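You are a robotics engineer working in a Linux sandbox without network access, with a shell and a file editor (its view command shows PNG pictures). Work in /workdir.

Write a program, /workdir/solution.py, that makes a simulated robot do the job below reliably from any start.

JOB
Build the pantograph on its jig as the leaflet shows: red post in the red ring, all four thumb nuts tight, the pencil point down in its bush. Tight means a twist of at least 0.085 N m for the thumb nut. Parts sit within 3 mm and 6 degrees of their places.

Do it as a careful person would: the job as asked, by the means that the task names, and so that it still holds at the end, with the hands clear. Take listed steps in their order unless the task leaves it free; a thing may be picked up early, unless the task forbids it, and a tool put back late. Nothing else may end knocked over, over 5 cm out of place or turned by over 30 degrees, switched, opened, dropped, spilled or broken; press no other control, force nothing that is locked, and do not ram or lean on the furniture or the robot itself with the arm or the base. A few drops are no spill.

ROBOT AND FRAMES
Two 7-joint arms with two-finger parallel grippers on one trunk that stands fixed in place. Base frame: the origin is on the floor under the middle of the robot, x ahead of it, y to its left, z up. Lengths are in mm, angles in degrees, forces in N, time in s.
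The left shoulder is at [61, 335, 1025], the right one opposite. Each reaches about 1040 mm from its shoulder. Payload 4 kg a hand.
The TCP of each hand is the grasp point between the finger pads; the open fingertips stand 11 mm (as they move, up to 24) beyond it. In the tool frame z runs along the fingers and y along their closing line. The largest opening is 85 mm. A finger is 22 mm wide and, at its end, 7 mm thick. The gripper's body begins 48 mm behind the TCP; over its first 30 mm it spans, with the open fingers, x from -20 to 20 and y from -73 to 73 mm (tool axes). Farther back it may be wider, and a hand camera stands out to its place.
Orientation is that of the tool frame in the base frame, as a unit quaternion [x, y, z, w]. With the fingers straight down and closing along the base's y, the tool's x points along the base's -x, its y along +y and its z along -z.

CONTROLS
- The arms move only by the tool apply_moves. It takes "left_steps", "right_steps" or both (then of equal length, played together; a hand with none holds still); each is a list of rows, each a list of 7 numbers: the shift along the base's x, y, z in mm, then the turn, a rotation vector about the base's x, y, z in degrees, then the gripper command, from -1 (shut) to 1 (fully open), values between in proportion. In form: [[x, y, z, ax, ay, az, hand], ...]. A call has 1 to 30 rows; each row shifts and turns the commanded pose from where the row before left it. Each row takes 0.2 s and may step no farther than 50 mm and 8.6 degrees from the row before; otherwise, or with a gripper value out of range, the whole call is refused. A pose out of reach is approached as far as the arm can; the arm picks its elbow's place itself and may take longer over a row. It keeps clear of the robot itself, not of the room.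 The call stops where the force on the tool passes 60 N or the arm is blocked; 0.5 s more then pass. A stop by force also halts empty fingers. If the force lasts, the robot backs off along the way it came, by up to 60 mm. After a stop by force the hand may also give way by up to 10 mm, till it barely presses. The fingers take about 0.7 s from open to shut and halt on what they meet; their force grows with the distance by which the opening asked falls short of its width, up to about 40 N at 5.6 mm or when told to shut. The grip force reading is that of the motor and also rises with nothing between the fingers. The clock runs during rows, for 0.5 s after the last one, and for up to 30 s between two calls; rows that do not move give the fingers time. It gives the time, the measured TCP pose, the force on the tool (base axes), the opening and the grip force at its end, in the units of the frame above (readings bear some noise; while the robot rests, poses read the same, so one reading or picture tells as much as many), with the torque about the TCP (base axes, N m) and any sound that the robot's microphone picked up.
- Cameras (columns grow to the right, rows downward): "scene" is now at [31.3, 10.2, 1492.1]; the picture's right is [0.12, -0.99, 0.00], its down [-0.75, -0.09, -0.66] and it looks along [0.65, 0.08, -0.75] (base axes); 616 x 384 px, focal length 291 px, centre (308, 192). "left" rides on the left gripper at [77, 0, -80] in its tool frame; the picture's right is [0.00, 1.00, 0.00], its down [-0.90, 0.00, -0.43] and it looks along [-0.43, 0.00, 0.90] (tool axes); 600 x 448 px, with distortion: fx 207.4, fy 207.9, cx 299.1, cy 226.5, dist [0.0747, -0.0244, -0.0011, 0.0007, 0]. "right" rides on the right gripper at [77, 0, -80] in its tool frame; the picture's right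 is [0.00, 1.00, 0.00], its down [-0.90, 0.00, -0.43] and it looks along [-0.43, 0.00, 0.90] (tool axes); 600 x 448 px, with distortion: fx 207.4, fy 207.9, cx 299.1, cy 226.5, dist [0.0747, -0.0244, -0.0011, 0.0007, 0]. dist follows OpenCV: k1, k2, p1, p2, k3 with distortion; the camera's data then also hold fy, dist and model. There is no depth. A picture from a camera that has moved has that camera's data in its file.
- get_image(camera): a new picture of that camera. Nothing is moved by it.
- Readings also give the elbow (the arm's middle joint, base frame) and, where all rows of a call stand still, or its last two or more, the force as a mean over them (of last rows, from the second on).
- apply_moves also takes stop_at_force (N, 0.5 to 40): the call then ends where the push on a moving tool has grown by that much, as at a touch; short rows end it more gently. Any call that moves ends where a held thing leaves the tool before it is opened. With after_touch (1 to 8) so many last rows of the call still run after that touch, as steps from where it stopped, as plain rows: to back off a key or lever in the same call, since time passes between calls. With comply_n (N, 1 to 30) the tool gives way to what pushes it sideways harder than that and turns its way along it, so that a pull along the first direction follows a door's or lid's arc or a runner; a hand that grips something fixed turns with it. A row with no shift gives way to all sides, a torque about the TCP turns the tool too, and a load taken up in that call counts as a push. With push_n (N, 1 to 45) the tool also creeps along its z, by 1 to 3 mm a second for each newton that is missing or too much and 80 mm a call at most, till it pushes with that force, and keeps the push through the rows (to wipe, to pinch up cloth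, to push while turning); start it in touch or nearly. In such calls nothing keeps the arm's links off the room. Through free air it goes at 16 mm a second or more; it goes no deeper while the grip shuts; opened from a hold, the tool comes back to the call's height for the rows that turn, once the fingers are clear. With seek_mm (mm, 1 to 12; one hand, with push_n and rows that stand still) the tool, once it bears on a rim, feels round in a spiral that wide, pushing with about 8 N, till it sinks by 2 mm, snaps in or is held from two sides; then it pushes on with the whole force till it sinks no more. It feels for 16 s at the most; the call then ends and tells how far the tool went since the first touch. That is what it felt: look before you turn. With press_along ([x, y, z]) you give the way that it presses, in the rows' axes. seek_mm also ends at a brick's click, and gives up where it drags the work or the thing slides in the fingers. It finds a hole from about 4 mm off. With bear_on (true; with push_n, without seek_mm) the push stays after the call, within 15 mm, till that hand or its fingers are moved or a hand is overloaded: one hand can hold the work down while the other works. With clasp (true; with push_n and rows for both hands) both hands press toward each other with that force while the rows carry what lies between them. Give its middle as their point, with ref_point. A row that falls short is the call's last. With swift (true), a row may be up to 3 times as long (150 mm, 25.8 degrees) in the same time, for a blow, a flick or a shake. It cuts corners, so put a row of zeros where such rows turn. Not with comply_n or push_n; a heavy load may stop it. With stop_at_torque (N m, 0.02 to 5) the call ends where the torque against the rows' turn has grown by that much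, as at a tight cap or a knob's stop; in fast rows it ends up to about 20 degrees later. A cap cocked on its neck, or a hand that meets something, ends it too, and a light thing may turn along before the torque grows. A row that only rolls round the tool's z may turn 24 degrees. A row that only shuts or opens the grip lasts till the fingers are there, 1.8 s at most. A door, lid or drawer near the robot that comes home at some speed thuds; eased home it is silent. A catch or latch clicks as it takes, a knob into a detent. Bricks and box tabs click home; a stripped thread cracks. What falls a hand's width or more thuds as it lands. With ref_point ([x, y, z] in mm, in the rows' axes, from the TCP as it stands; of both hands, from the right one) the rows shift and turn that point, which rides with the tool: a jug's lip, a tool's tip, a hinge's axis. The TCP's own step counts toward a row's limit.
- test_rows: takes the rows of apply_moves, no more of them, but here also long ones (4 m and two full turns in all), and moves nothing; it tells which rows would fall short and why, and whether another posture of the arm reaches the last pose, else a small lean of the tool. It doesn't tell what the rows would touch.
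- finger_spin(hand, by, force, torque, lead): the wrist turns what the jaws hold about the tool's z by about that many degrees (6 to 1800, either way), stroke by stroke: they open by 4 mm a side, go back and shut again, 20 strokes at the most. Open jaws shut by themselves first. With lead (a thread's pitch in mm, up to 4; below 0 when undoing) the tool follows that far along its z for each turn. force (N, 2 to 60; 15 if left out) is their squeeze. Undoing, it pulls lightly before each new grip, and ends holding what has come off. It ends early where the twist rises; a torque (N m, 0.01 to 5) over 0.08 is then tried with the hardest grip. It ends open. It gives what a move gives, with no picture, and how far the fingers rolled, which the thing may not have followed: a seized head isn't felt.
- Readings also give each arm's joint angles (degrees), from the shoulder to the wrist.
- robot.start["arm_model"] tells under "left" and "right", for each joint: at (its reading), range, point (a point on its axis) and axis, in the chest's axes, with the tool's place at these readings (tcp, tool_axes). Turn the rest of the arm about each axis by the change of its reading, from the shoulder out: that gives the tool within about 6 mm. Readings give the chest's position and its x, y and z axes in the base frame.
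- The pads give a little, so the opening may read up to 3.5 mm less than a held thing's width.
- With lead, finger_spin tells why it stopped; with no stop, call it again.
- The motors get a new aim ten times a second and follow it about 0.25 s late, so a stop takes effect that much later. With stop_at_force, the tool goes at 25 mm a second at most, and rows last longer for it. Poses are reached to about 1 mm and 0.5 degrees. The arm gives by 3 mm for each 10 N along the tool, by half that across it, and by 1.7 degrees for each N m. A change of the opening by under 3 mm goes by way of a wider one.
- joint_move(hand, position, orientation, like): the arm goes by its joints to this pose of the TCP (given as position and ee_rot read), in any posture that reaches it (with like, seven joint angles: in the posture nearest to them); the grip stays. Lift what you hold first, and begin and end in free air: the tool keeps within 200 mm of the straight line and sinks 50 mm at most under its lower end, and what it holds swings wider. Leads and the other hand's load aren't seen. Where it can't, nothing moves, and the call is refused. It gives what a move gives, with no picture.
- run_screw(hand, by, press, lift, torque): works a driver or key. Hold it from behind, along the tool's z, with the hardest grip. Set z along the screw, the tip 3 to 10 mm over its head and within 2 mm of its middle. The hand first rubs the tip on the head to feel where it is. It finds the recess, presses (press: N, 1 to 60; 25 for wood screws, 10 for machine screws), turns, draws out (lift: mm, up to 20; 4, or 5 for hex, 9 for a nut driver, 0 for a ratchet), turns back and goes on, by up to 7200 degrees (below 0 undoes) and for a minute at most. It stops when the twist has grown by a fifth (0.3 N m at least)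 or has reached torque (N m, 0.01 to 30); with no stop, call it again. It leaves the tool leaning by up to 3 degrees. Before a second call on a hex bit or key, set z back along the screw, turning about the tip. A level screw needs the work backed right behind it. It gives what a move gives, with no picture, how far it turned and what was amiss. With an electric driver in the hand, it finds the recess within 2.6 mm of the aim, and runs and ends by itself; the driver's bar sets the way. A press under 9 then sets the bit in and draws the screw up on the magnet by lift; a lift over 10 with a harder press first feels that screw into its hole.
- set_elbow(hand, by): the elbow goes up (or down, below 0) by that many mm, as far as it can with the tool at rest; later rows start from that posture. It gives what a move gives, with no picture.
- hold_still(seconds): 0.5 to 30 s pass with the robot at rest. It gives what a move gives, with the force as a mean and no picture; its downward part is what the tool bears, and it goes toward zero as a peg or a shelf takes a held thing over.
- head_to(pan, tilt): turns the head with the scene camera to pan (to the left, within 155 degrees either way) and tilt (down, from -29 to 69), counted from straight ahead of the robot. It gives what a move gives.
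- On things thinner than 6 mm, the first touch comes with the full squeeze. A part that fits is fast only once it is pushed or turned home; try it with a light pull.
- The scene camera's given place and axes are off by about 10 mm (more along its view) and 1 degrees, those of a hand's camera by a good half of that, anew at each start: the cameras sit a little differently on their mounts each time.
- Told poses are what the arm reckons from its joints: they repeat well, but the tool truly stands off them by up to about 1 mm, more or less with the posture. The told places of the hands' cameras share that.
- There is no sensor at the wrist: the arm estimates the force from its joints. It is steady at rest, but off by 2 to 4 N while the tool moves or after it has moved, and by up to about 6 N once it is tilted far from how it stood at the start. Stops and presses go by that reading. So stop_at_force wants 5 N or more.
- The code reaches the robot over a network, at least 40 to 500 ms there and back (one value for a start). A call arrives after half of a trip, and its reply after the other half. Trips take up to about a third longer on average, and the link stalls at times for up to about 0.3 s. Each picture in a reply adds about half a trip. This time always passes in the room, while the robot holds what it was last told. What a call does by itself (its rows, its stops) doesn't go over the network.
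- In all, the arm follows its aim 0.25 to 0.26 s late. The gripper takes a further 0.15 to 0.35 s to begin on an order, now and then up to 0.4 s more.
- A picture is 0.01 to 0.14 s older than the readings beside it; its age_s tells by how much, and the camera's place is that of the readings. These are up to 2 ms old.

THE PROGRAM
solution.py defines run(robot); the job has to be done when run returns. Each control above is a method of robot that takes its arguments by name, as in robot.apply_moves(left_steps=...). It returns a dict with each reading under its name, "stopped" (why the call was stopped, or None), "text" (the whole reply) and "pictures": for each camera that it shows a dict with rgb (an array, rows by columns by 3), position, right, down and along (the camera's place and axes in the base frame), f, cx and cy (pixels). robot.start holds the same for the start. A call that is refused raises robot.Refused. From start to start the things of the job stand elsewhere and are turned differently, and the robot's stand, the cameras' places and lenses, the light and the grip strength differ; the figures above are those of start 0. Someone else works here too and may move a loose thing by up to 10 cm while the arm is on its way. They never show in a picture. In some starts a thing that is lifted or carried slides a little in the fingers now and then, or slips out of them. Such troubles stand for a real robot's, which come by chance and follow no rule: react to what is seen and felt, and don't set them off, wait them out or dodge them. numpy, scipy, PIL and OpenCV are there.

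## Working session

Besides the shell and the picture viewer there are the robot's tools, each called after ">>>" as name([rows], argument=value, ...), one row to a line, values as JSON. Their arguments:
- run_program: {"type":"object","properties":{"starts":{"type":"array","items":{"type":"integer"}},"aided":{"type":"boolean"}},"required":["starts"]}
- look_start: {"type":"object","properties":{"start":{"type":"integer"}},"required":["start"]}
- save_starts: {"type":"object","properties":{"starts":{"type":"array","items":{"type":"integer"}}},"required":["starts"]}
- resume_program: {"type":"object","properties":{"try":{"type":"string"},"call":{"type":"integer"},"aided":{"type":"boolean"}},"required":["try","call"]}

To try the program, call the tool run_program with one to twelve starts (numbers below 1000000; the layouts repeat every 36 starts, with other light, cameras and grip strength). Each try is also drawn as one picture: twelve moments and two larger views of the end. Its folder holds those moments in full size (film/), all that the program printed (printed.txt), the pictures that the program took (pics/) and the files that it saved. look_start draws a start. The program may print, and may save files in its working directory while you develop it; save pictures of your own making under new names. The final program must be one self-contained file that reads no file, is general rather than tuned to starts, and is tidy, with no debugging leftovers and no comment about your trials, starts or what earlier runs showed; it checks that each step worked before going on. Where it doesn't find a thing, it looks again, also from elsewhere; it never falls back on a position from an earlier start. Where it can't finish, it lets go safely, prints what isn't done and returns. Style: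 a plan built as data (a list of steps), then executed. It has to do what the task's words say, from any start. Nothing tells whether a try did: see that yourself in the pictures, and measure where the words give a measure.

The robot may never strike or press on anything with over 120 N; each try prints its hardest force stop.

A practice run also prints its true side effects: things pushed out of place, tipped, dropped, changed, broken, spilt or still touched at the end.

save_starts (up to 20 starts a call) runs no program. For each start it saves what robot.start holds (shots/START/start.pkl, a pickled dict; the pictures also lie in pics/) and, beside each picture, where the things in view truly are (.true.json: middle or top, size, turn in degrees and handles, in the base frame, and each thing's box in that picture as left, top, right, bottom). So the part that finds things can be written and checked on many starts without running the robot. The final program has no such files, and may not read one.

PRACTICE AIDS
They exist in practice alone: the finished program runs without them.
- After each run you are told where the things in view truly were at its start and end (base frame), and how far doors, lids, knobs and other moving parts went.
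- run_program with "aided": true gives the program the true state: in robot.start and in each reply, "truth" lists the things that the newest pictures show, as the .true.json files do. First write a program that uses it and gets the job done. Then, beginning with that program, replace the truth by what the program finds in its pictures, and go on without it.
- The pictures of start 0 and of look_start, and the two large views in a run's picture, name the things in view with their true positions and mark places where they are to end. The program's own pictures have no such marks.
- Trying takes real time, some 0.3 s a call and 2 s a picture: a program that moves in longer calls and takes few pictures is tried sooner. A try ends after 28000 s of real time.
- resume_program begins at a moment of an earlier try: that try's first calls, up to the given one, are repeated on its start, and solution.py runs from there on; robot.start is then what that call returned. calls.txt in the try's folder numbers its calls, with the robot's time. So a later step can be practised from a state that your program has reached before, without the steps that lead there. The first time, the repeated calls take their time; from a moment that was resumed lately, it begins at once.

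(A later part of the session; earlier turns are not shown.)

```bash
cd /workdir; ls; ls src dev runs; wc -l src/*.py dev/*.py; cat build.sh
```

```text
build.sh
dev
m.png
m2.png
pics
runs
shots
solution.py
src
src_old
start0
tab.py
tab2.py
dev:
ba0.py
base.py
exp1.py
exp2.py
exp3.py
exp4.py
geo.py
harness.py
l0.npy
l1.npy
lg.sh
mock.py
off.py
r0.npy
r1.npy
t1.py
t10.py
t11.py
t12.py
t13.py
t14.py
t15.py
t16.py
t17.py
t18.py
t2.py
t3.py
t4.py
t5.py
t6.py
t7.py
t8.py
t9.py

runs:
002_start1
004_start0
005_start0
006_start0
007_start0
008_start0
009_start0
010_start0
011_start0
012_start0
013_start0
014_start15
014_start19
014_start20
014_start24
014_start28
014_start3
014_start6
014_start9
015_start0
015_start19
015_start3
015_start9
016_start0
016_start12
016_start17
016_start23
016_start4
016_start9

src:
a_head.py
b_arm.py
c_shape.py
d_view.py
e_room.py
f_find.py
g_plan.py
h_calib.py
i_bench.py
j_job.py
    90 src/a_head.py
   157 src/b_arm.py
   226 src/c_shape.py
   190 src/d_view.py
    61 src/e_room.py
   161 src/f_find.py
   154 src/g_plan.py
    66 src/h_calib.py
   147 src/i_bench.py
   226 src/j_job.py
    63 dev/ba0.py
    63 dev/base.py
    24 dev/exp1.py
    22 dev/exp2.py
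    47 dev/exp3.py
    12 dev/exp4.py
    27 dev/geo.py
    92 dev/harness.py
    48 dev/mock.py
    68 dev/off.py
    18 dev/t1.py
    13 dev/t10.py
    16 dev/t11.py
     5 dev/t12.py
     7 dev/t13.py
    16 dev/t14.py
     9 dev/t15.py
     9 dev/t16.py
    37 dev/t17.py
    11 dev/t18.py
    28 dev/t2.py
    17 dev/t3.py
    24 dev/t4.py
    21 dev/t5.py
    17 dev/t6.py
    15 dev/t7.py
    15 dev/t8.py
    26 dev/t9.py
  2248 total
cd /workdir; if [ "$1" = final ]; then cat src/*.py > solution.py; else cat src/*.py $1 dev/harness.py > solution.py; fi; python3 -c "import ast;ast.parse(open('solution.py').read())"
```

```bash
cd /workdir; cat src/a_head.py src/b_arm.py src/c_shape.py
```

```text
"""Build the pantograph on its jig.

Both hand cameras are calibrated on the jig. Every part is then found in pictures, gripped in a way that
clears the bench and that the arm can also reach at the part's place, set in by feel, and checked.
Lengths are in mm and angles in degrees; poses are 4x4 matrices in the frame of the jig, whose
origin is the middle of the red ring, with x toward the far pocket and z up.
"""
from collections import namedtuple
from functools import cached_property, lru_cache
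from itertools import product

import cv2
import numpy as np
from scipy import ndimage
from scipy.spatial.transform import Rotation
from scipy.stats import qmc

X, Y, Z = np.eye(3)
DOWN = np.diag([-1.0, 1.0, -1.0])


class Trouble(Exception):
    """An attempt went wrong; its step may look again and retry."""


# ---------------------------------------------------------------- geometry

def unit(v):
    return v / (np.linalg.norm(v, axis=-1, keepdims=True) + 1e-12)


def turn(vector):
    """Rotation matrix of a rotation vector in degrees."""
    return Rotation.from_rotvec(np.asarray(vector, float), degrees=True).as_matrix()


def turn_of(matrix):
    return Rotation.from_matrix(matrix).as_rotvec(degrees=True)


def frame(position=(0, 0, 0), rotation=np.eye(3)):
    position, rotation = np.asarray(position, float), np.asarray(rotation)
    pose = np.zeros(np.broadcast_shapes(position.shape[:-1], rotation.shape[:-2]) + (4, 4))
    pose[..., :3, :3], pose[..., :3, 3], pose[..., 3, 3] = rotation, position, 1
    return pose


def inverse(pose):
    return np.linalg.inv(pose)


def carry(pose, points):
    """Points given in the frame of a pose (or of many poses), in the outer frame."""
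    points = np.asarray(points, float)
    if points.ndim == 1:
        return pose[..., :3, :3] @ points + pose[..., :3, 3]
    return points @ np.swapaxes(pose[..., :3, :3], -1, -2) + pose[..., None, :3, 3]


def shifted(pose, by):
    return frame(by) @ pose


def spun(pose, about, vector):
    """A pose turned about a fixed point."""
    return frame(about, turn(vector)) @ frame(-np.asarray(about)) @ pose


def wrap(angle, period=360):
    return (angle + period / 2) % period - period / 2


def heading(vector):
    return np.degrees(np.arctan2(vector[..., 1], vector[..., 0]))


def angle_between(a, b):
    return np.degrees(np.arccos(np.clip((unit(a) * unit(b)).sum(-1), -1, 1)))


def pointing(toward=0, lean=0, roll=0):
    """Fingers down, tipped by `lean` toward a heading; at a roll of 180 the camera is on the upper side."""
    return turn(Z * toward) @ turn(-Y * lean) @ DOWN @ turn(Z * roll)


def swing_twist(rotation):
    """Split a tool orientation into a tilt from straight down and a turn about the vertical."""
    swing = unit(np.cross(-Z, rotation[:, 2])) * angle_between(-Z, rotation[:, 2])
    return swing, heading((turn(-swing) @ rotation @ DOWN)[:, 0])


# ---------------------------------------------------------------- arms

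UPPER_ARM, FOREARM, WRIST_TO_TCP = 420.8, 314.4, 309.5
WIDEST = 85.0
TURN_STEP = 8.4


def tip_reach(gap):
    """How far the fingertips stand beyond the TCP at an opening."""
    return np.interp(gap, [0, 14, 21, 30, 40, 50, 68, 85], [23.9, 24.2, 24.1, 23.4, 22.3, 20.8, 16.9, 11.3])


class Link:
    """The robot together with its newest readings."""

    def __init__(self, robot):
        self.robot, self.reading = robot, robot.start

    def call(self, control, **arguments):
        try:
            reply = getattr(self.robot, control)(**arguments)
        except self.robot.Refused as refusal:
            raise Trouble(f"{control} was refused: {refusal}") from refusal
        if "left_position" in reply:
            self.reading = reply
        return reply


class Arm:
    """One arm: its commanded pose (aim), its opening (gap), its camera and what it can reach.

    Its poses are given in the frame `origin`, which becomes the jig's frame as this arm measures it.
    """

    def __init__(self, link, name):
        self.link, self.name = link, name
        self.side = 1 if name == "left" else -1
        start = link.robot.start
        self.shoulder = np.add(start["chest position"], [*start["arm_model"][name]["point"][0][:2], 0])
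        self.origin, self.camera_error, self.white = np.eye(4), np.eye(4), np.ones(3)
        self.aim, self.gap = self.pose, WIDEST

    def move_origin(self, pose):
        self.origin = self.origin @ pose
        self.aim, self.shoulder = inverse(pose) @ self.aim, carry(inverse(pose), self.shoulder)

    def read(self, what):
        return np.array(self.link.reading[f"{self.name}_{what}"])

    @property
    def pose(self):
        return inverse(self.origin) @ frame(self.read("position"), Rotation.from_quat(self.read("ee_rot")).as_matrix())

    @property
    def width(self):
        return float(self.read("gripper_width"))

    def posture(self, poses):
        """Shoulder-to-wrist distance, wrist bend and wrist roll, with the elbow up and a little out."""
        along = poses[..., :3, 2]
        to_wrist = poses[..., :3, 3] - WRIST_TO_TCP * along - self.shoulder
        stretch = np.linalg.norm(to_wrist, axis=-1)
        line = unit(to_wrist)
        up = unit(Z - line * line[..., 2:])
        out = unit(up + 0.35 * self.side * np.cross(up, line))
        ahead = (stretch ** 2 + UPPER_ARM ** 2 - FOREARM ** 2) / (2 * stretch)
        aside = np.sqrt(np.maximum(UPPER_ARM ** 2 - ahead ** 2, 0))
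        forearm = to_wrist - ahead[..., None] * line - aside[..., None] * out
        hinge = np.cross(along, forearm)
        roll = np.arctan2((hinge * poses[..., :3, 0]).sum(-1), (hinge * poses[..., :3, 1]).sum(-1))
        return stretch, angle_between(forearm, along), self.side * np.degrees(roll)

    def strain(self, poses):
        """Zero for easy poses, one at the limit of reach or of a wrist joint."""
        stretch, bend, roll = self.posture(poses)
        return np.max([(stretch - 690) / 36, (430 - stretch) / 80, (bend - 95) / 15, (25 - bend) / 15,
                       (abs(roll) - 140) / 25, 0 * roll], axis=0)

    def path(self, poses, step=45):
        """Small steps from the first pose through the others, turning the way that the wrist's range allows."""
        path, roll = [], self.read("joint angles")[6]
        for last, goal in zip(poses, poses[1:]):
            (swing0, twist0), (swing1, twist1) = swing_twist(last[:3, :3]), swing_twist(goal[:3, :3])
            by = wrap(twist1 - twist0)
            if abs(by) > 30:
                by += 360 * np.round((self.side * (roll - self.posture(goal)[2]) - by) / 360)
            roll -= self.side * by
            shift, swing = goal[:3, 3] - last[:3, 3], swing1 - swing0
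            count = int(max(1, np.ceil(np.linalg.norm(shift) / step),
                            np.ceil((abs(by) + np.linalg.norm(swing)) / TURN_STEP / 1.5)))
            while True:
                shares = np.arange(count + 1)[:, None] / count
                turns = turn(swing0 + shares * swing) @ turn(Z * (twist0 + shares * by)) @ DOWN
                if np.linalg.norm(turn_of(turns[1:] @ turns[:-1].transpose(0, 2, 1)), axis=1).max() <= TURN_STEP:
                    break
                count += 1
            path.extend(frame(last[:3, 3] + shares * shift, turns)[1:])
        return path

    def rows(self, path, gap=None):
        """One row for each pose of a path; the aim follows the rows as they are rounded."""
        self.gap = self.gap if gap is None else gap
        rows, aim = [], self.origin @ self.aim
        for pose in path:
            pose = self.origin @ pose
            row = np.round([*(pose[:3, 3] - aim[:3, 3]), *turn_of(pose[:3, :3] @ aim[:3, :3].T)], 1)
            aim = frame(aim[:3, 3] + row[:3], turn(row[3:]) @ aim[:3, :3])
            rows.append([*row.tolist(), round(2 * self.gap / WIDEST - 1, 3)])
        self.aim = inverse(self.origin) @ aim
        return rows

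    def play(self, rows, **options):
        """Play rows; tell whether they were stopped."""
        for first in range(0, len(rows), 30):
            reply = self.link.call("apply_moves", **{f"{self.name}_steps": rows[first:first + 30]}, **options)
            if "out of reach" in reply["text"]:
                self.aim = self.pose
                raise Trouble(f"the {self.name} hand came to the end of its reach")
            if reply["stopped"]:
                return True
        return False

    def glide(self, rows):
        """Play rows that should meet nothing."""
        if self.play(rows):
            self.aim = self.pose
            raise Trouble(f"the {self.name} hand was stopped: {self.link.reading['stopped']}")

    def move(self, pose, gap=None, step=45, rest=0):
        self.glide(self.rows(self.path([self.aim, pose], step) + [pose] * rest, gap))

    def grip(self, gap):
        self.move(self.aim, gap=gap)
        return self.width

    def feel(self, shift, force=6, step=2):
        """Go along a line until something is touched; tell whether that happened."""
        start, way = self.aim, unit(np.asarray(shift, float))
        touched = self.play(self.rows(self.path([start, shifted(start, shift)], step)), stop_at_force=force)
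        if touched:
            self.aim = shifted(start, way * (way @ (self.pose[:3, 3] - start[:3, 3])))
        return touched

    def seek(self, radius, force=9):
        """Press down and feel round for the hole."""
        self.play(self.rows([self.aim] * 2), push_n=force, seek_mm=radius, press_along=[0, 0, -1])
        self.aim = self.pose

    def look(self):
        """Take a picture at rest. The camera's place also corrects the aim, which drifts with every stop."""
        view = View(self, self.link.call("get_image", camera=self.name)["pictures"][self.name])
        drift = inverse(self.aim) @ view.tool
        self.aim = self.aim @ frame(drift[:3, 3] / 2, turn(turn_of(drift[:3, :3]) / 2))
        return view


# ---------------------------------------------------------------- shapes

class Solid:
    """A convex body between a lower and an upper outline: its face planes and points along its edges."""

    def __init__(self, low, high, spacing=3):
        next_low, next_high = np.roll(low, -1, axis=0), np.roll(high, -1, axis=0)
        sides = unit(np.cross(next_low + next_high - low - high, high - low))
        up = np.tile(Z, (len(low), 1))
        self.normals = np.vstack([sides, -Z, Z])
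        self.offsets = np.r_[(sides * low).sum(1), -low[0, 2], high[0, 2]]
        starts = np.vstack([low, high, low])
        spans = np.vstack([next_low, next_high, high]) - starts
        counts = np.ceil(np.linalg.norm(spans, axis=1) / spacing).astype(int)
        edge = np.repeat(np.arange(len(starts)), counts)
        shares = np.concatenate([(np.arange(count) + 0.5) / count for count in counts])
        self.corners = np.vstack([low, high])
        self.points, self.tangents = starts[edge] + shares[:, None] * spans[edge], unit(spans)[edge]
        self.faces = np.stack([np.vstack([sides] * 3), np.vstack([-up, up, np.roll(sides, 1, axis=0)])], 1)[edge]

    def entry(self, eye, rays):
        """After how many times its length each ray from an eye enters the body; infinite where it misses."""
        speed = rays @ self.normals.T
        reach = (self.offsets - self.normals @ eye) / np.where(speed == 0, 1e-9, speed)
        first = np.where(speed < 0, reach, 0).max(-1)
        return np.where(first < np.where(speed >= 0, reach, np.inf).min(-1), first, np.inf)


def level(outline, z):
    return np.c_[outline, np.full(len(outline), float(z))]


def rectangle(x, y):
    return np.array([[x[0], y[0]], [x[1], y[0]], [x[1], y[1]], [x[0], y[1]]], float)


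def circle(count):
    angles = np.arange(count) * 2 * np.pi / count
    return np.c_[np.cos(angles), np.sin(angles)]


def box(x, y, z, spacing=3):
    return Solid(level(rectangle(x, y), z[0]), level(rectangle(x, y), z[1]), spacing)


def cone(radii, z, at=(0, 0), sides=16, spacing=3):
    return Solid(*(level(circle(sides) * radius + at, height) for radius, height in zip(radii, z)), spacing)


def slab(length):
    """A bar with rounded corners."""
    arcs = circle(16)[np.arange(4)[:, None] * 4 + np.arange(5) - 16] * 7
    middles = np.array([[1, 1], [-1, 1], [-1, -1], [1, -1]]) * [length / 2 - 7, 3]
    outline = (arcs + middles[:, None]).reshape(-1, 2)
    return Solid(level(outline, 0), level(outline, BAR_THICKNESS), 5)


class Shape:
    """A body made of solids; `tone` names the picture channel in which it is bright."""

    def __init__(self, *solids, tone=None):
        self.solids, self.tone = solids, tone
        self.points, self.tangents, self.faces, self.corners = (
            np.concatenate([getattr(solid, name) for solid in solids])
            for name in ("points", "tangents", "faces", "corners"))
        self.cloud = np.vstack([self.points, self.corners])
        self.middle = (self.corners.min(0) + self.corners.max(0)) / 2
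        self.radius = np.linalg.norm(self.corners - self.middle, axis=1).max()

    def distance(self, points):
        """About how far each point is outside the body."""
        return np.min([(points @ solid.normals.T - solid.offsets).max(-1) for solid in self.solids], axis=0)

    def entry(self, eye, points):
        return np.min([solid.entry(eye, points - eye) for solid in self.solids], axis=0)

    @cached_property
    def probes(self):
        """Points scattered inside the body, and points scattered closely round it."""
        points = qmc.Halton(3, scramble=False).random(6000) * (np.ptp(self.corners, axis=0) + 16)
        points += self.corners.min(0) - 8
        distance = self.distance(points)
        return points[distance < -1.2][:60], points[(distance > 3.5) & (distance < 8)][:300]

    @cached_property
    def heart(self):
        """The middle of the body's bulk."""
        return np.median(self.probes[0], axis=0)

    def contours(self, eye):
        """The outline seen from an eye: tone, points, tangents and outward directions."""
        facing = np.einsum("nfk,nk->nf", self.faces, eye - self.points) > 0
        rim = facing[:, 0] != facing[:, 1]
        points, tangents = self.points[rim], self.tangents[rim]
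        outward = unit(np.cross(tangents, points - eye))
        outward *= np.sign((outward * self.faces[rim].sum(1)).sum(1))[:, None]
        free = np.isinf(self.entry(eye, points + outward))
        return [(self.tone, points[free], tangents[free], outward[free])]


class Bar(Shape):
    """A bar shows by the rim of its lit face; its sides are in shade."""

    def __init__(self, length, *bush):
        super().__init__(slab(length), *bush, tone="wood")
        self.length = length

    def contours(self, eye):
        board = self.solids[0]
        rim = board.faces[:, 1, 2] * eye[2] > 0
        for bush in self.solids[1:]:
            rim &= np.isinf(bush.entry(eye, board.points - eye))
        return [(self.tone, board.points[rim], board.tangents[rim], board.faces[rim, 0])]


class Thing:
    """A shape at a pose, and how well pictures agreed with that."""

    def __init__(self, shape, pose=np.eye(4), score=1.0):
        self.shape, self.pose, self.score = shape, pose, score

    @property
    def heart(self):
        return carry(self.pose, self.shape.heart)

    @property
    def middle(self):
        return carry(self.pose, self.shape.middle)

    @property
    def cloud(self):
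        return carry(self.pose, self.shape.cloud)

    def distance(self, points):
        return self.shape.distance(carry(inverse(self.pose), points))

    def heights(self, places):
        """How high its top is over level places."""
        eye, back = self.middle + 1e6 * Z, inverse(self.pose)
        return eye[2] * (1 - self.shape.entry(carry(back, eye), carry(back, level(places, 0))))

    def hides(self, eye, points):
        """Which points it screens from an eye."""
        rays = unit(points - eye)
        hidden = np.linalg.norm(np.cross(rays, self.middle - eye), axis=1) < self.shape.radius
        if hidden.any():
            back = inverse(self.pose)
            hidden[hidden] = self.shape.entry(carry(back, eye), carry(back, (points - 3 * rays)[hidden])) < 1
        return hidden


class JigMarks:
    """What shows on the jig's top: its rim, the pockets and the red ring."""

    middle = np.array([85.0, 0, 0])

    def __init__(self):
        ring = level(circle(20), 0)
        self.lines = [("light", *self.square_rims([box(*JIG_TOP, (-1, 0), 18)])),
                      ("dark", *self.square_rims([box((x - POCKET, x + POCKET), (y - POCKET, y + POCKET), (-1, 0), 5)
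                                                  for x, y in JOINTS.values()])),
                      ("red", np.vstack([ring * 14.45, ring * 11.45]), np.vstack([np.cross(Z, ring)] * 2),
                       np.vstack([ring, -ring]))]

    @staticmethod
    def square_rims(solids):
        shape = Shape(*solids)
        top = shape.points[:, 2] == 0
        return shape.points[top], shape.tangents[top], shape.faces[top, 0]

    def contours(self, eye):
        return self.lines


@lru_cache(maxsize=None)
def hand_shape(gap):
    """The gripper at an opening, in the tool frame: fingers first, then body, camera and wrist."""
    def both(inner, outer):
        return (inner, outer), (-outer, -inner)

    tip, half = tip_reach(gap), gap / 2
    pads = [box((-11, 11), y, (tip - 38, tip)) for y in both(half, half + 7.5)]
    backs = [box((-8, 8), y, (tip - 38, tip - 4), 4) for y in both(half + 7, half + 13)]
    knuckles = [Solid(level(rectangle((-20, 20), root), -70), level(rectangle((-16, 16), end), tip - 38), 10)
                for root, end in zip(both(10, 66 + gap / 10), both(half + 2, half + 31))]
    return Shape(*pads, *backs, *knuckles,
                 box((-20, 20), (-30, 30), (-70, -47), 15), box((-20, 20), (-72, 72), (-98, -70), 15),
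                 cone((46, 38), (-330, -88), sides=10, spacing=40), box((-58, -36), (-20, 20), (-126, -80), 15),
                 Solid(level(rectangle((65, 104), (-24, 24)), -120), level(rectangle((70, 96), (-24, 24)), -78), 15),
                 box((0, 94), (-46, 46), (-190, -135), 25))


# ---------------------------------------------------------------- the kit and its bench

TABLE = -18.0
JIG_TOP = (-24, 193.6), (-130, 130)
JOINTS = {"ring": (0, 0), "left": (84.8, 53), "right": (84.8, -53), "far": (169.6, 0)}
PIVOT, BUSH = (0, 106), (0, -106)
POCKET = 7.42
BAR_THICKNESS = 6.0

JIG_MARKS = JigMarks()
POST_BODY = box((-7, 7), (-7, 7), (5, 23)), cone((3.5, 3.5), (23, 35)), cone((2.75, 2.75), (35, 45.5))
BLACK_POST = Shape(*POST_BODY, cone((3, 5), (0, 5)), tone="post")
RED_POST = Shape(*POST_BODY, cone((0.5, 4), (0, 5)), tone="post")
SHORT_BAR, LONG_BAR = Bar(120), Bar(220)
BUSH_BAR = Bar(220, cone((7, 7), (6, 20), at=(100, 0)))
NUT = Shape(cone((10.5, 10.5), (2, 10.5), sides=24), cone((10.5, 7), (10.5, 12), sides=24), cone((7, 7), (0, 2)),
            tone="yellow")
PENCIL = Shape(cone((3.9, 3.9), (14, 85), sides=12), cone((0.5, 3.9), (0, 14), sides=12), tone="yellow")
BOARD = Shape(box((-120, 120), (-45, 45), (0, 20), 8), tone="brown")
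REST = Shape(*(box((x - 5, x + 5), (-88, 88), (0, 14), 6) for x in (-40, 40)),
             *(box((-35, 35), (y - 5, y + 5), (0, 8), 6) for y in (-83, 83)), tone="brown")

JIG = Thing(Shape(box(*JIG_TOP, (TABLE, 0), 6)))
JIG_FITTINGS = [Thing(Shape(cone((11, 11), (0, 3)), cone((8, 8), (3, 10)), cone((3.5, 3.5), (10, 23.5))),
                      frame([*PIVOT, 0])),
                Thing(Shape(cone((7, 7), (0, 16))), frame([29, -87, 0]))]
TABLE_TOP = np.array([[-67, -365], [79, -509], [621, 33], [79, 574], [-67, 432]])
DESK = Thing(Shape(Solid(level(TABLE_TOP, TABLE - 30), level(TABLE_TOP, TABLE), 1e3)))
LEAFLET = Thing(Shape(Solid(level(rectangle((220, 420), (-177, 247)), TABLE),
                            level(rectangle((400, 420), (-177, 247)), 250), 10)))
WALLS = [Thing(Shape(box((0, 900), (-2e3, 2e3), (-700, 2e3), 1e4)), frame([621, 33, 0], turn(Z * yaw)))
         for yaw in (45, -45)]
```

```bash
cd /workdir; cat src/d_view.py src/e_room.py src/f_find.py
```

```text
# ---------------------------------------------------------------- pictures

CAMERA = frame([77, 0, -80], turn(-Y * 25.5) @ turn(Z * 90))
LIGHT, DARK, UNGREEN = (0.4, 0.5, 0.1), (-0.3, -0.5, -0.2), (0.5, -1.2, 0.5)
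TONES = {"light": [LIGHT], "dark": [DARK], "red": [(1, -1, 0)], "wood": [(1, -0.2, -0.7), (0.6, 0, 0)],
         "yellow": [(0.4, 0.7, -1.1), (0.25, 0.25, 0), (-0.25, -0.25, 0)], "brown": [(1.2, -1.3, 0)],
         "post": [DARK, UNGREEN, (0.2, 0.2, 0.2)]}
COLOURS = ["post", "red", "yellow", "wood", "brown"]
BLOOM = 0.3  # pixels by which blur may swell or shrink an outline

Fit = namedtuple("Fit", "pose score count camera_error")


class View:
    """A picture of a hand camera."""

    def __init__(self, arm, picture):
        self.arm, self.picture, self.gap = arm, picture, arm.width
        self.rgb = np.ascontiguousarray(picture["rgb"])
        axes = Rotation.from_matrix(np.transpose([picture[name] for name in ("right", "down", "along")]))
        self.told = frame(picture["position"], axes.as_matrix())

    @property
    def pose(self):
        return inverse(self.arm.origin) @ self.told @ self.arm.camera_error

    @property
    def tool(self):
        return inverse(self.arm.origin) @ self.told @ inverse(CAMERA)

    def project(self, points, camera=None):
        """Pixels of points; those that the lens cannot show land far outside."""
        camera, lens = self.pose if camera is None else camera, self.picture
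        x, y, depth = np.moveaxis((points - camera[:3, 3]) @ camera[:3, :3], -1, 0)
        x, y = x / np.maximum(depth, 1), y / np.maximum(depth, 1)
        k1, k2, p1, p2, k3 = lens["dist"]
        r2 = x * x + y * y
        scale = 1 + r2 * (k1 + r2 * (k2 + r2 * k3))
        pixels = np.stack([lens["cx"] - 0.5 + lens["f"] * (x * scale + 2 * p1 * x * y + p2 * (r2 + 2 * x * x)),
                           lens["cy"] - 0.5 + lens["fy"] * (y * scale + 2 * p2 * x * y + p1 * (r2 + 2 * y * y))], -1)
        return np.where(((depth < 1) | (r2 > 3.2))[..., None], -1e3, pixels)

    @cached_property
    def unhidden(self):
        """Where the picture is not covered by the hand itself."""
        mask = np.zeros(self.rgb.shape[:2], np.uint8)
        mask[4:-4, 4:-4] = 1
        for solid in hand_shape(round(self.gap)).solids[:8]:
            pixels = self.project(np.vstack([solid.corners, solid.points]), CAMERA @ self.arm.camera_error)
            if (pixels[:, 0] > -999).any():
                cv2.fillConvexPoly(mask, cv2.convexHull(pixels[pixels[:, 0] > -999].round().astype(np.int32)), 0)
        return cv2.erode(mask, np.ones((5, 5), np.uint8))

    def shows(self, pixels):
        return sample(self.unhidden, pixels, cv2.INTER_NEAREST) > 0

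    @cached_property
    def backdrop(self):
        """Where the picture would show the bare table, and where the jig's bare top, with nothing lying about."""
        lens, (height, width) = self.picture, self.rgb.shape[:2]
        pixels = np.stack(np.meshgrid(np.arange(1.0, width, 2), np.arange(1.0, height, 2)), -1).reshape(-1, 1, 2)
        matrix = np.array([[lens["f"], 0, lens["cx"]], [0, lens["fy"], lens["cy"]], [0, 0, 1]])
        rays = level(cv2.undistortPoints(pixels, matrix, np.array(lens["dist"]))[:, 0], 1) @ self.pose[:3, :3].T
        eye, rays[:, 2] = self.pose[:3, 3], np.minimum(rays[:, 2], -0.01)
        on_table, on_jig = (eye + rays * ((z - eye[2]) / rays[:, 2:]) for z in (TABLE, 0))
        table = (DESK.distance(on_table - 5 * Z) < 0) & ~JIG.hides(eye, on_table) & ~LEAFLET.hides(eye, on_table)
        jig = JIG.distance(on_jig - 5 * Z) < 0
        for joint in JOINTS.values():
            jig &= np.linalg.norm(on_jig[:, :2] - joint, axis=1) > 15
        for fitting in JIG_FITTINGS:
            jig &= ~fitting.hides(eye, on_jig - 4 * Z)
        return [cv2.resize(cv2.erode(mask.reshape(height // 2, -1).astype(np.uint8), None), (width, height))
                for mask in (table, jig)]

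    @cached_property
    def colours(self):
        """How much each pixel looks like each of COLOURS, from 0 to 1."""
        def shades(rgb):
            red, green, blue = np.moveaxis(np.log(rgb / self.arm.white + 10), -1, 0)
            return red - green, green - blue, green

        table, jig = self.backdrop
        redder, yellower, light = shades(cv2.GaussianBlur(self.rgb.astype(np.float32), (0, 0), 0.8))
        grey = ramp(abs(redder), 0.11, 0.06) * ramp(abs(yellower), 0.16, 0.08) * table
        dark = ramp(shades(cv2.medianBlur(self.rgb, 51))[2] - light, 0.2, 0.45) * ramp(redder, 0.14, 0.07)
        red = ramp(redder - yellower / 2, 0.25, 0.4)
        yellow = ramp(yellower, 0.36, 0.5)
        wood = ramp(yellower - redder, 0.02, 0.08) * ramp(redder, -0.09, -0.05) * ramp(yellower, 0.05, 0.12)
        post = np.max([grey, dark, red], axis=0) * np.maximum(table | jig, 0.3)
        return (np.dstack([post, red, yellow, wood * (1 - yellow), ramp(redder, 0.02, 0.08)]) * 255).astype(np.uint8)

    def colours_at(self, points):
        """Colours where points show, and the weight that this view has for them."""
        pixels = self.project(points)
        weight = self.shows(pixels) * ramp(np.linalg.norm(points - self.pose[:3, 3], axis=-1), 480, 250)
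        return sample(self.colours, pixels) / 255, weight

    def edges(self, tone, pixels, normals, reach):
        """How far along each normal one of the tones falls most steeply, and by how much it falls there."""
        steps = np.arange(-reach - 2, reach + 2.1, 0.25)
        line = pixels[:, None] + normals[:, None] * steps[:, None]
        beside = normals[:, None, ::-1] * [1, -1]
        profile = sum(sample(self.rgb, line + beside * k) / 3 for k in (-1, 0, 1)) / self.arm.white
        fall, steps = ((profile[:, :-8] - profile[:, 8:]) @ np.transpose(TONES[tone])).max(-1), steps[4:-4]
        best = np.argmax(fall * (1 - 0.4 * (steps / (reach + 1)) ** 2), axis=1)
        peak = fall[np.arange(len(fall)), best]
        weights = np.maximum(fall - peak[:, None] / 2, 0) * (abs(steps - steps[best, None]) < 1.3)
        return (weights * steps).sum(1) / (weights.sum(1) + 1e-9), peak

    def from_above(self, low, high, z, pixel=1.0):
        """The picture laid flat on a level plane, which of it is valid, and each pixel's place."""
        places = np.stack(np.meshgrid(*(np.arange(a, b, pixel) for a, b in zip(low, high)), [z], indexing="ij"), -1)
        pixels = self.project(places[:, :, 0])
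        return sample(self.rgb, pixels) / self.arm.white, self.shows(pixels), places[:, :, 0]


def ramp(value, none, full):
    return np.clip((value - none) / (full - none), 0, 1)


def sample(image, pixels, method=cv2.INTER_LINEAR):
    """The image's values at a list or a grid of pixels."""
    found = cv2.remap(image, pixels.reshape(-1, *pixels.shape[-2:]).astype(np.float32), None, method)
    return found.reshape(pixels.shape[:-1] + image.shape[2:])


def nudge(vector):
    return frame(vector[:3], turn(vector[3:]))


def fit(model, pose, views, slack, reaches=(6, 4, 3, 2, 1.5), screens=(), axes=np.eye(3), camera_slack=1e-4):
    """Move a model till its contours lie on the pictures' edges.

    `slack` is how far it may be from `pose`, along and about `axes`; `camera_slack` is the same for the camera on
    its mount. The score is the share of the contour in view that lies on an edge.
    """
    stiffness = np.r_[slack, np.broadcast_to(camera_slack, 6), BLOOM] ** -2.0
    hinge = frame(carry(pose, model.middle), axes)
    cameras, change = [view.pose for view in views], np.zeros(13)
    for reach in reaches:
        moved = hinge @ nudge(change[:6]) @ inverse(hinge) @ pose
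        rows = np.vstack([np.zeros((0, 16))] + [
            matches for view, camera in zip(views, cameras)
            for matches in match(model, moved, view, camera @ nudge(change[6:12]), reach, screens, axes)])
        slopes, misses, trust = rows[:, :13], rows[:, 13] - change[12], ramp(rows[:, 14], 6, 18) * rows[:, 15]
        spread, step = np.hypot(0.7, np.linalg.norm(slopes[:, :3], axis=1) / 2), np.zeros(13)
        for share in (0.6, 0.45, 0.35):
            scale = spread * reach * share
            weighted = slopes.T * trust / (scale ** 2 + (misses - slopes @ step) ** 2) / 4
            step = np.linalg.solve(weighted @ slopes + np.diag(stiffness), weighted @ misses - stiffness * change)
        change += step
    count = rows[:, 15].sum()
    score = (trust * np.exp(-((misses - slopes @ step) / spread) ** 2)).sum() / max(count, 0.6 * len(rows), 25)
    return Fit(hinge @ nudge(change[:6]) @ inverse(hinge) @ pose, score, count, nudge(change[6:12]))


def match(model, pose, view, camera, reach, screens, axes):
    """For each contour point in view: how it answers to the unknowns of `fit`, its miss, its edge's strength,
    and whether it is clear of the screens."""
    eye, middle = camera[:3, 3], carry(pose, model.middle)
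    for tone, points, tangents, outward in model.contours(carry(inverse(pose), eye)):
        if not len(points):
            continue
        points, tangents, outward = carry(pose, points), tangents @ pose[:3, :3].T, outward @ pose[:3, :3].T
        pixels = view.project(points + np.vstack([0 * X, X, Y, Z])[:, None] / 10, camera)
        seen = view.shows(pixels[0]) & (pixels[..., 0].min(0) > 0)
        if seen.any():
            clear = ~np.any([screen.hides(eye, points[seen]) for screen in screens] + [~seen[seen]], axis=0)
            points, motion = points[seen], (pixels[1:] - pixels[0])[:, seen] * 10
            normals = unit(np.einsum("knp,nk->np", motion, tangents[seen])[:, ::-1] * [1, -1])
            normals *= np.sign(np.einsum("knp,nk,np->n", motion, outward[seen], normals))[:, None]
            pull = np.einsum("knp,np->nk", motion, normals)
            yield np.column_stack([
                pull @ axes, np.radians(np.cross(points - middle, pull)) @ axes,
                -pull @ camera[:3, :3], -np.radians(np.cross(points - eye, pull)) @ camera[:3, :3],
                np.ones(len(pull)), *view.edges(tone, pixels[0, seen], normals, reach), clear])


def blobs(mask, places, areas):
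    """Middle, heading and length of the patches of a mask whose area in square mm is in a range."""
    labels, found = ndimage.label(mask)[0], []
    pixel_area = (places[1, 1] - places[0, 0])[:2].prod()
    for number, window in enumerate(ndimage.find_objects(labels), 1):
        points = places[window][labels[window] == number]
        if areas[0] <= len(points) * pixel_area <= areas[1]:
            spread, directions = np.linalg.eigh(np.cov(points[:, :2].T))
            found.append((points.mean(0), heading(directions[:, 1]), np.sqrt(12 * spread[1])))
    return found


# ---------------------------------------------------------------- room for the hand

@lru_cache(maxsize=None)
def hand_points(gap):
    """Points on the fingers, and points on the rest of the hand."""
    solids = hand_shape(gap).solids
    fingers, body = Shape(*solids[:4]), Shape(*solids[4:])
    grid = np.mgrid[-60:105:13, -78:79:13, -150:0:13].reshape(3, -1).T
    distance = body.distance(grid)
    return fingers.cloud[fingers.cloud[:, 2] > -3], np.vstack([body.cloud, grid[(distance > -6) & (distance < 0)]])


class Terrain:
    """The heights of the room and of some things in it, as seen from above."""

    LOW, SIZE, UNIT = np.array([-200, -650]), np.array([650, 1350]), 0.1

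    def __init__(self, things, ground=None):
        self.heights = np.full(self.SIZE, -7000, np.int16) if ground is None else ground.heights.copy()
        self.widened = {0: self.heights}
        for thing in things:
            cells = self.cells(thing.cloud)
            (x0, y0), (x1, y1) = cells.min(0), cells.max(0) + 1
            for x in range(x0, x1, 32):
                strip = self.heights[x:min(x + 32, x1), y0:y1]
                places = np.indices(strip.shape).reshape(2, -1).T + [x, y0] + self.LOW
                strip[:] = np.maximum(strip, (thing.heights(places) / self.UNIT).round().reshape(strip.shape))

    def cells(self, points):
        return (points[..., :2] - self.LOW + 0.5).astype(np.int32).clip(0, self.SIZE - 1)

    def headroom(self, points, *margins):
        """How far the lowest of the points is above the terrain, with all in it widened by each margin."""
        cells = self.cells(points) @ np.array([self.SIZE[1], 1], np.int32)
        for margin in set(margins) - set(self.widened):
            disc = np.hypot(*np.indices((2 * margin + 1,) * 2) - margin) < margin + 0.5
            self.widened[margin] = cv2.dilate(self.heights, disc.astype(np.uint8))
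        return [(points[..., 2] - self.widened[margin].take(cells) * self.UNIT).min(-1) for margin in margins]

    def crowding(self, poses, gap):
        """A cost for each pose of the hand: zero with room all round, infinite where it would touch."""
        fingers, body = hand_points(gap)
        cost = np.full(len(poses), np.inf)
        for chunk in np.array_split(np.arange(len(poses)), len(poses) // 500 + 1):
            tight, snug, easy = self.headroom(carry(poses[chunk], fingers), 1, 3, 5)
            cost_so_far = (snug < 0.6) + 0.4 * (easy < 0.6) + ramp(tight, 2, 0.6) / 2
            chunk, cost_so_far = chunk[tight > 0.6], cost_so_far[tight > 0.6]
            tight, easy = self.headroom(carry(poses[chunk], body), 8, 15)
            cost[chunk] = np.where(tight > 3, cost_so_far + (easy < 8), np.inf)
        return cost

    def shortfall(self, poses, points):
        """How much higher each pose would have to be for points that ride with the hand to pass with room."""
        return 8 - self.headroom(carry(poses, points), 7)[0]


@lru_cache(maxsize=None)
def bare_room():
    return Terrain([DESK, JIG, LEAFLET, *JIG_FITTINGS, *WALLS])


# ---------------------------------------------------------------- finding the parts

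Search = namedtuple("Search", "shape colour stances most tries least")
FLAT, FREE = (6, 6, 3, 0.02, 0.02, 10), (4, 4, 4, 8, 8, 8)
GROUNDED, SEATED = (3, 3, 0.1, 0.02, 0.02, 4), (1.5, 1.5, 6, 3, 3, 3)
TWINS = {RED_POST: BLACK_POST, BUSH_BAR: LONG_BAR}
FLOORS = (TABLE, 0, 18)


def stances(tilts, period, step, supports, roll=0):
    """Ways in which a thing may rest: its orientation and the height of what bears it."""
    return [(turn(Z * yaw) @ turn(-X * tilt) @ turn(Z * roll), support)
            for tilt in tilts for yaw in range(0, period, step) for support in supports]


SEARCHES = [
    Search(BOARD, "brown", stances([0], 180, 4, [TABLE]), 1, 3, 0.4),
    Search(LONG_BAR, "wood", stances([0], 180, 3, (TABLE, -4, 12)), 2, 4, 0.55),
    Search(SHORT_BAR, "wood", stances([0], 180, 5, (TABLE, -4, 12)), 2, 4, 0.55),
    Search(REST, "brown", stances([0], 180, 4, [TABLE]), 1, 3, 0.25),
    Search(NUT, "yellow", stances([0, 180], 1, 1, FLOORS) + stances([90], 360, 30, FLOORS), 4, 6, 0.5),
    Search(PENCIL, "yellow", stances([0], 1, 1, (TABLE + 5, 0)) + stances([90], 360, 6, FLOORS), 1, 4, 0.5),
    Search(BLACK_POST, "post", stances([0], 90, 30, FLOORS) + stances([90], 360, 20, FLOORS)
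           + stances([52], 360, 20, [TABLE]) + stances([80], 360, 20, [TABLE], roll=45), 4, 60, 0.3),
]


def mean_colours(views, points):
    """What the views together show at points, and their summed weight."""
    total, weights = 0, 1e-6
    for view in views:
        colours, weight = view.colours_at(points)
        total, weights = total + colours * weight[..., None], weights + weight
    return total / weights[..., None], weights


class Votes:
    """The colours that several views show at the points of a grid, layer by layer."""

    PITCH, RISE = 2.5, 4

    def __init__(self, views, low, high):
        self.views, self.low, self.layers = views, np.array(low, float), {}
        self.grid = np.stack(np.meshgrid(*(np.arange(a, b, self.PITCH) for a, b in zip(low, high)), indexing="ij"), -1)

    def layer(self, z):
        number = round(z / self.RISE)
        if number not in self.layers:
            points = np.dstack([self.grid, np.full(self.grid.shape[:2], number * self.RISE)])
            self.layers[number] = mean_colours(self.views, points)[0].astype(np.float32)
        return self.layers[number]

    def mean_over(self, cells, offsets, channel):
        """The mean of a colour over a pattern of points, for the pattern set at each cell."""
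        steps = np.round(offsets[:, :2] / self.PITCH).astype(int)
        total = 0
        for (dx, dy), z in zip(steps, offsets[:, 2]):
            rows, columns = (cells[:, 0] + dx).clip(0, len(self.grid) - 1), cells[:, 1] + dy
            total = total + self.layer(z)[rows, columns.clip(0, self.grid.shape[1] - 1), channel]
        return total / len(offsets)

    def guesses(self, search):
        """Poses at which the thing's colour fills its shape and ends at its outline, the likeliest first."""
        channel, shape, found = COLOURS.index(search.colour), search.shape, []
        inside, around = shape.probes
        anchor = inside[np.argmin(np.linalg.norm(inside - inside.mean(0), axis=1))]
        for rotation, support in search.stances:
            heights = shape.corners @ rotation[2]
            pose = frame(Z * (support - heights.min()) - rotation @ anchor * [1, 1, 0], rotation)
            cells = np.argwhere(self.layer(carry(pose, anchor)[2])[..., channel] > 0.3)
            filled = self.mean_over(cells, carry(pose, inside), channel)
            cells, filled = cells[filled > 0.3], filled[filled > 0.3]
            if len(cells):
                beside = np.isinf(shape.entry(shape.middle + 1e4 * rotation[2], around))
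                beside &= (around @ rotation[2] > heights.min()) & (around @ rotation[2] < heights.max() + 3)
                scores = filled - self.mean_over(cells, carry(pose, around[beside][:60]), channel)
                while scores.max() > 0.2:
                    best = np.argmax(scores)
                    found.append((scores[best], shifted(pose, [*self.grid[tuple(cells[best])], 0])))
                    scores[np.linalg.norm(cells - cells[best], axis=1) < max(5, shape.radius / 8)] = 0
        return [Thing(shape, pose) for _, pose in sorted(found, key=lambda guess: -guess[0])]


def nearest_views(views, point, count):
    usable = [view for view in views if view.shows(view.project(point[None]))[0]]
    return sorted(usable, key=lambda view: np.linalg.norm(view.pose[:3, 3] - point))[:count]


def overlap(thing, other):
    """Whether two things would share much of their room."""
    if np.linalg.norm(thing.middle - other.middle) > thing.shape.radius + other.shape.radius:
        return False
    if thing.shape is other.shape and np.linalg.norm(thing.heart - other.heart) < 12.5:
        return True
    return any((b.distance(carry(a.pose, a.shape.probes[0])) < 0).mean() > 0.15
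               for a, b in ((thing, other), (other, thing)))


def on_table(point):
    return DESK.distance(level([point[:2]], TABLE - 15))[0] < 5 and LEAFLET.distance(point[None])[0] > 0


def near(thing, things):
    """The other things that may screen a thing."""
    return [other for other in things
            if other is not thing and other.distance(thing.middle[None])[0] < thing.shape.radius + 40]


def best_of(fits):
    return max(fits, key=lambda found: found.score)


def settle(shape, pose, views, screens):
    """Fit a thing without tilting it, unless a tilt agrees clearly better with the pictures."""
    flat = fit(shape, pose, views, FLAT, (5, 4, 3, 2, 1.5), screens)
    if flat.score < 0.2:
        return flat
    free = fit(shape, flat.pose, views, FREE, (4, 3, 2, 2, 1.5), screens)
    return best_of([flat, free._replace(score=free.score - 0.06)])


def find(search, votes, known):
    """The things of one kind that the views show, other than the known ones; the likeliest first."""
    shape, groups, things = search.shape, [], []
    for guess in votes.guesses(search):
        group = next((group for group in groups if np.linalg.norm(group[0].heart - guess.heart) < 13), None)
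        if (group is None or len(group) < search.tries) and on_table(guess.heart) \
                and not any(overlap(guess, other) for other in known):
            groups.append([guess]) if group is None else group.append(guess)
    for group in groups:
        if len(things) > 1 + 3 * search.most or any(sure.score > 0.7 and overlap(group[0], sure) for sure in things):
            continue
        views, screens = nearest_views(votes.views, group[0].heart, 5), near(group[0], known)
        rough = sorted((fit(shape, guess.pose, views[:3], FLAT, (5, 3), screens) for guess in group),
                       key=lambda found: -found.score)
        if isinstance(shape, Bar) and rough[0].score > 0.4:
            rough = [best_of(fit(shape, rough[0].pose @ frame(X * slide), views, FLAT, (4, 2), screens)
                             for slide in range(-36, 37, 6))]
        best = best_of(settle(shape, found.pose, views, screens) for found in rough[:4])
        things.append(Thing(shape, best.pose, best.score))
    accepted = []
    for thing in sorted(things, key=lambda thing: -thing.score):
        if thing.score > search.least and not any(overlap(thing, other) for other in known + accepted):
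            accepted.append(thing)
    return [identify(thing, votes.views) for thing in accepted]


def identify(thing, views):
    """Tell the red post from the black ones, and the bar with the bush from the plain one."""
    def share(colour, points):
        return mean_colours(views, carry(thing.pose, points))[0][:, COLOURS.index(colour)].mean()

    if thing.shape is BLACK_POST and share("red", level(circle(6) * 3, 14)) > 0.3:
        thing.shape = RED_POST
    if thing.shape is LONG_BAR:
        ends = [share("yellow", level(circle(8) * 5.5 + [100 * end, 0], 15)) for end in (1, -1)]
        if max(ends) > 0.3:
            thing.shape, thing.pose = BUSH_BAR, thing.pose @ frame(rotation=turn(Z * 180 * np.argmax(ends)))
    return thing
```

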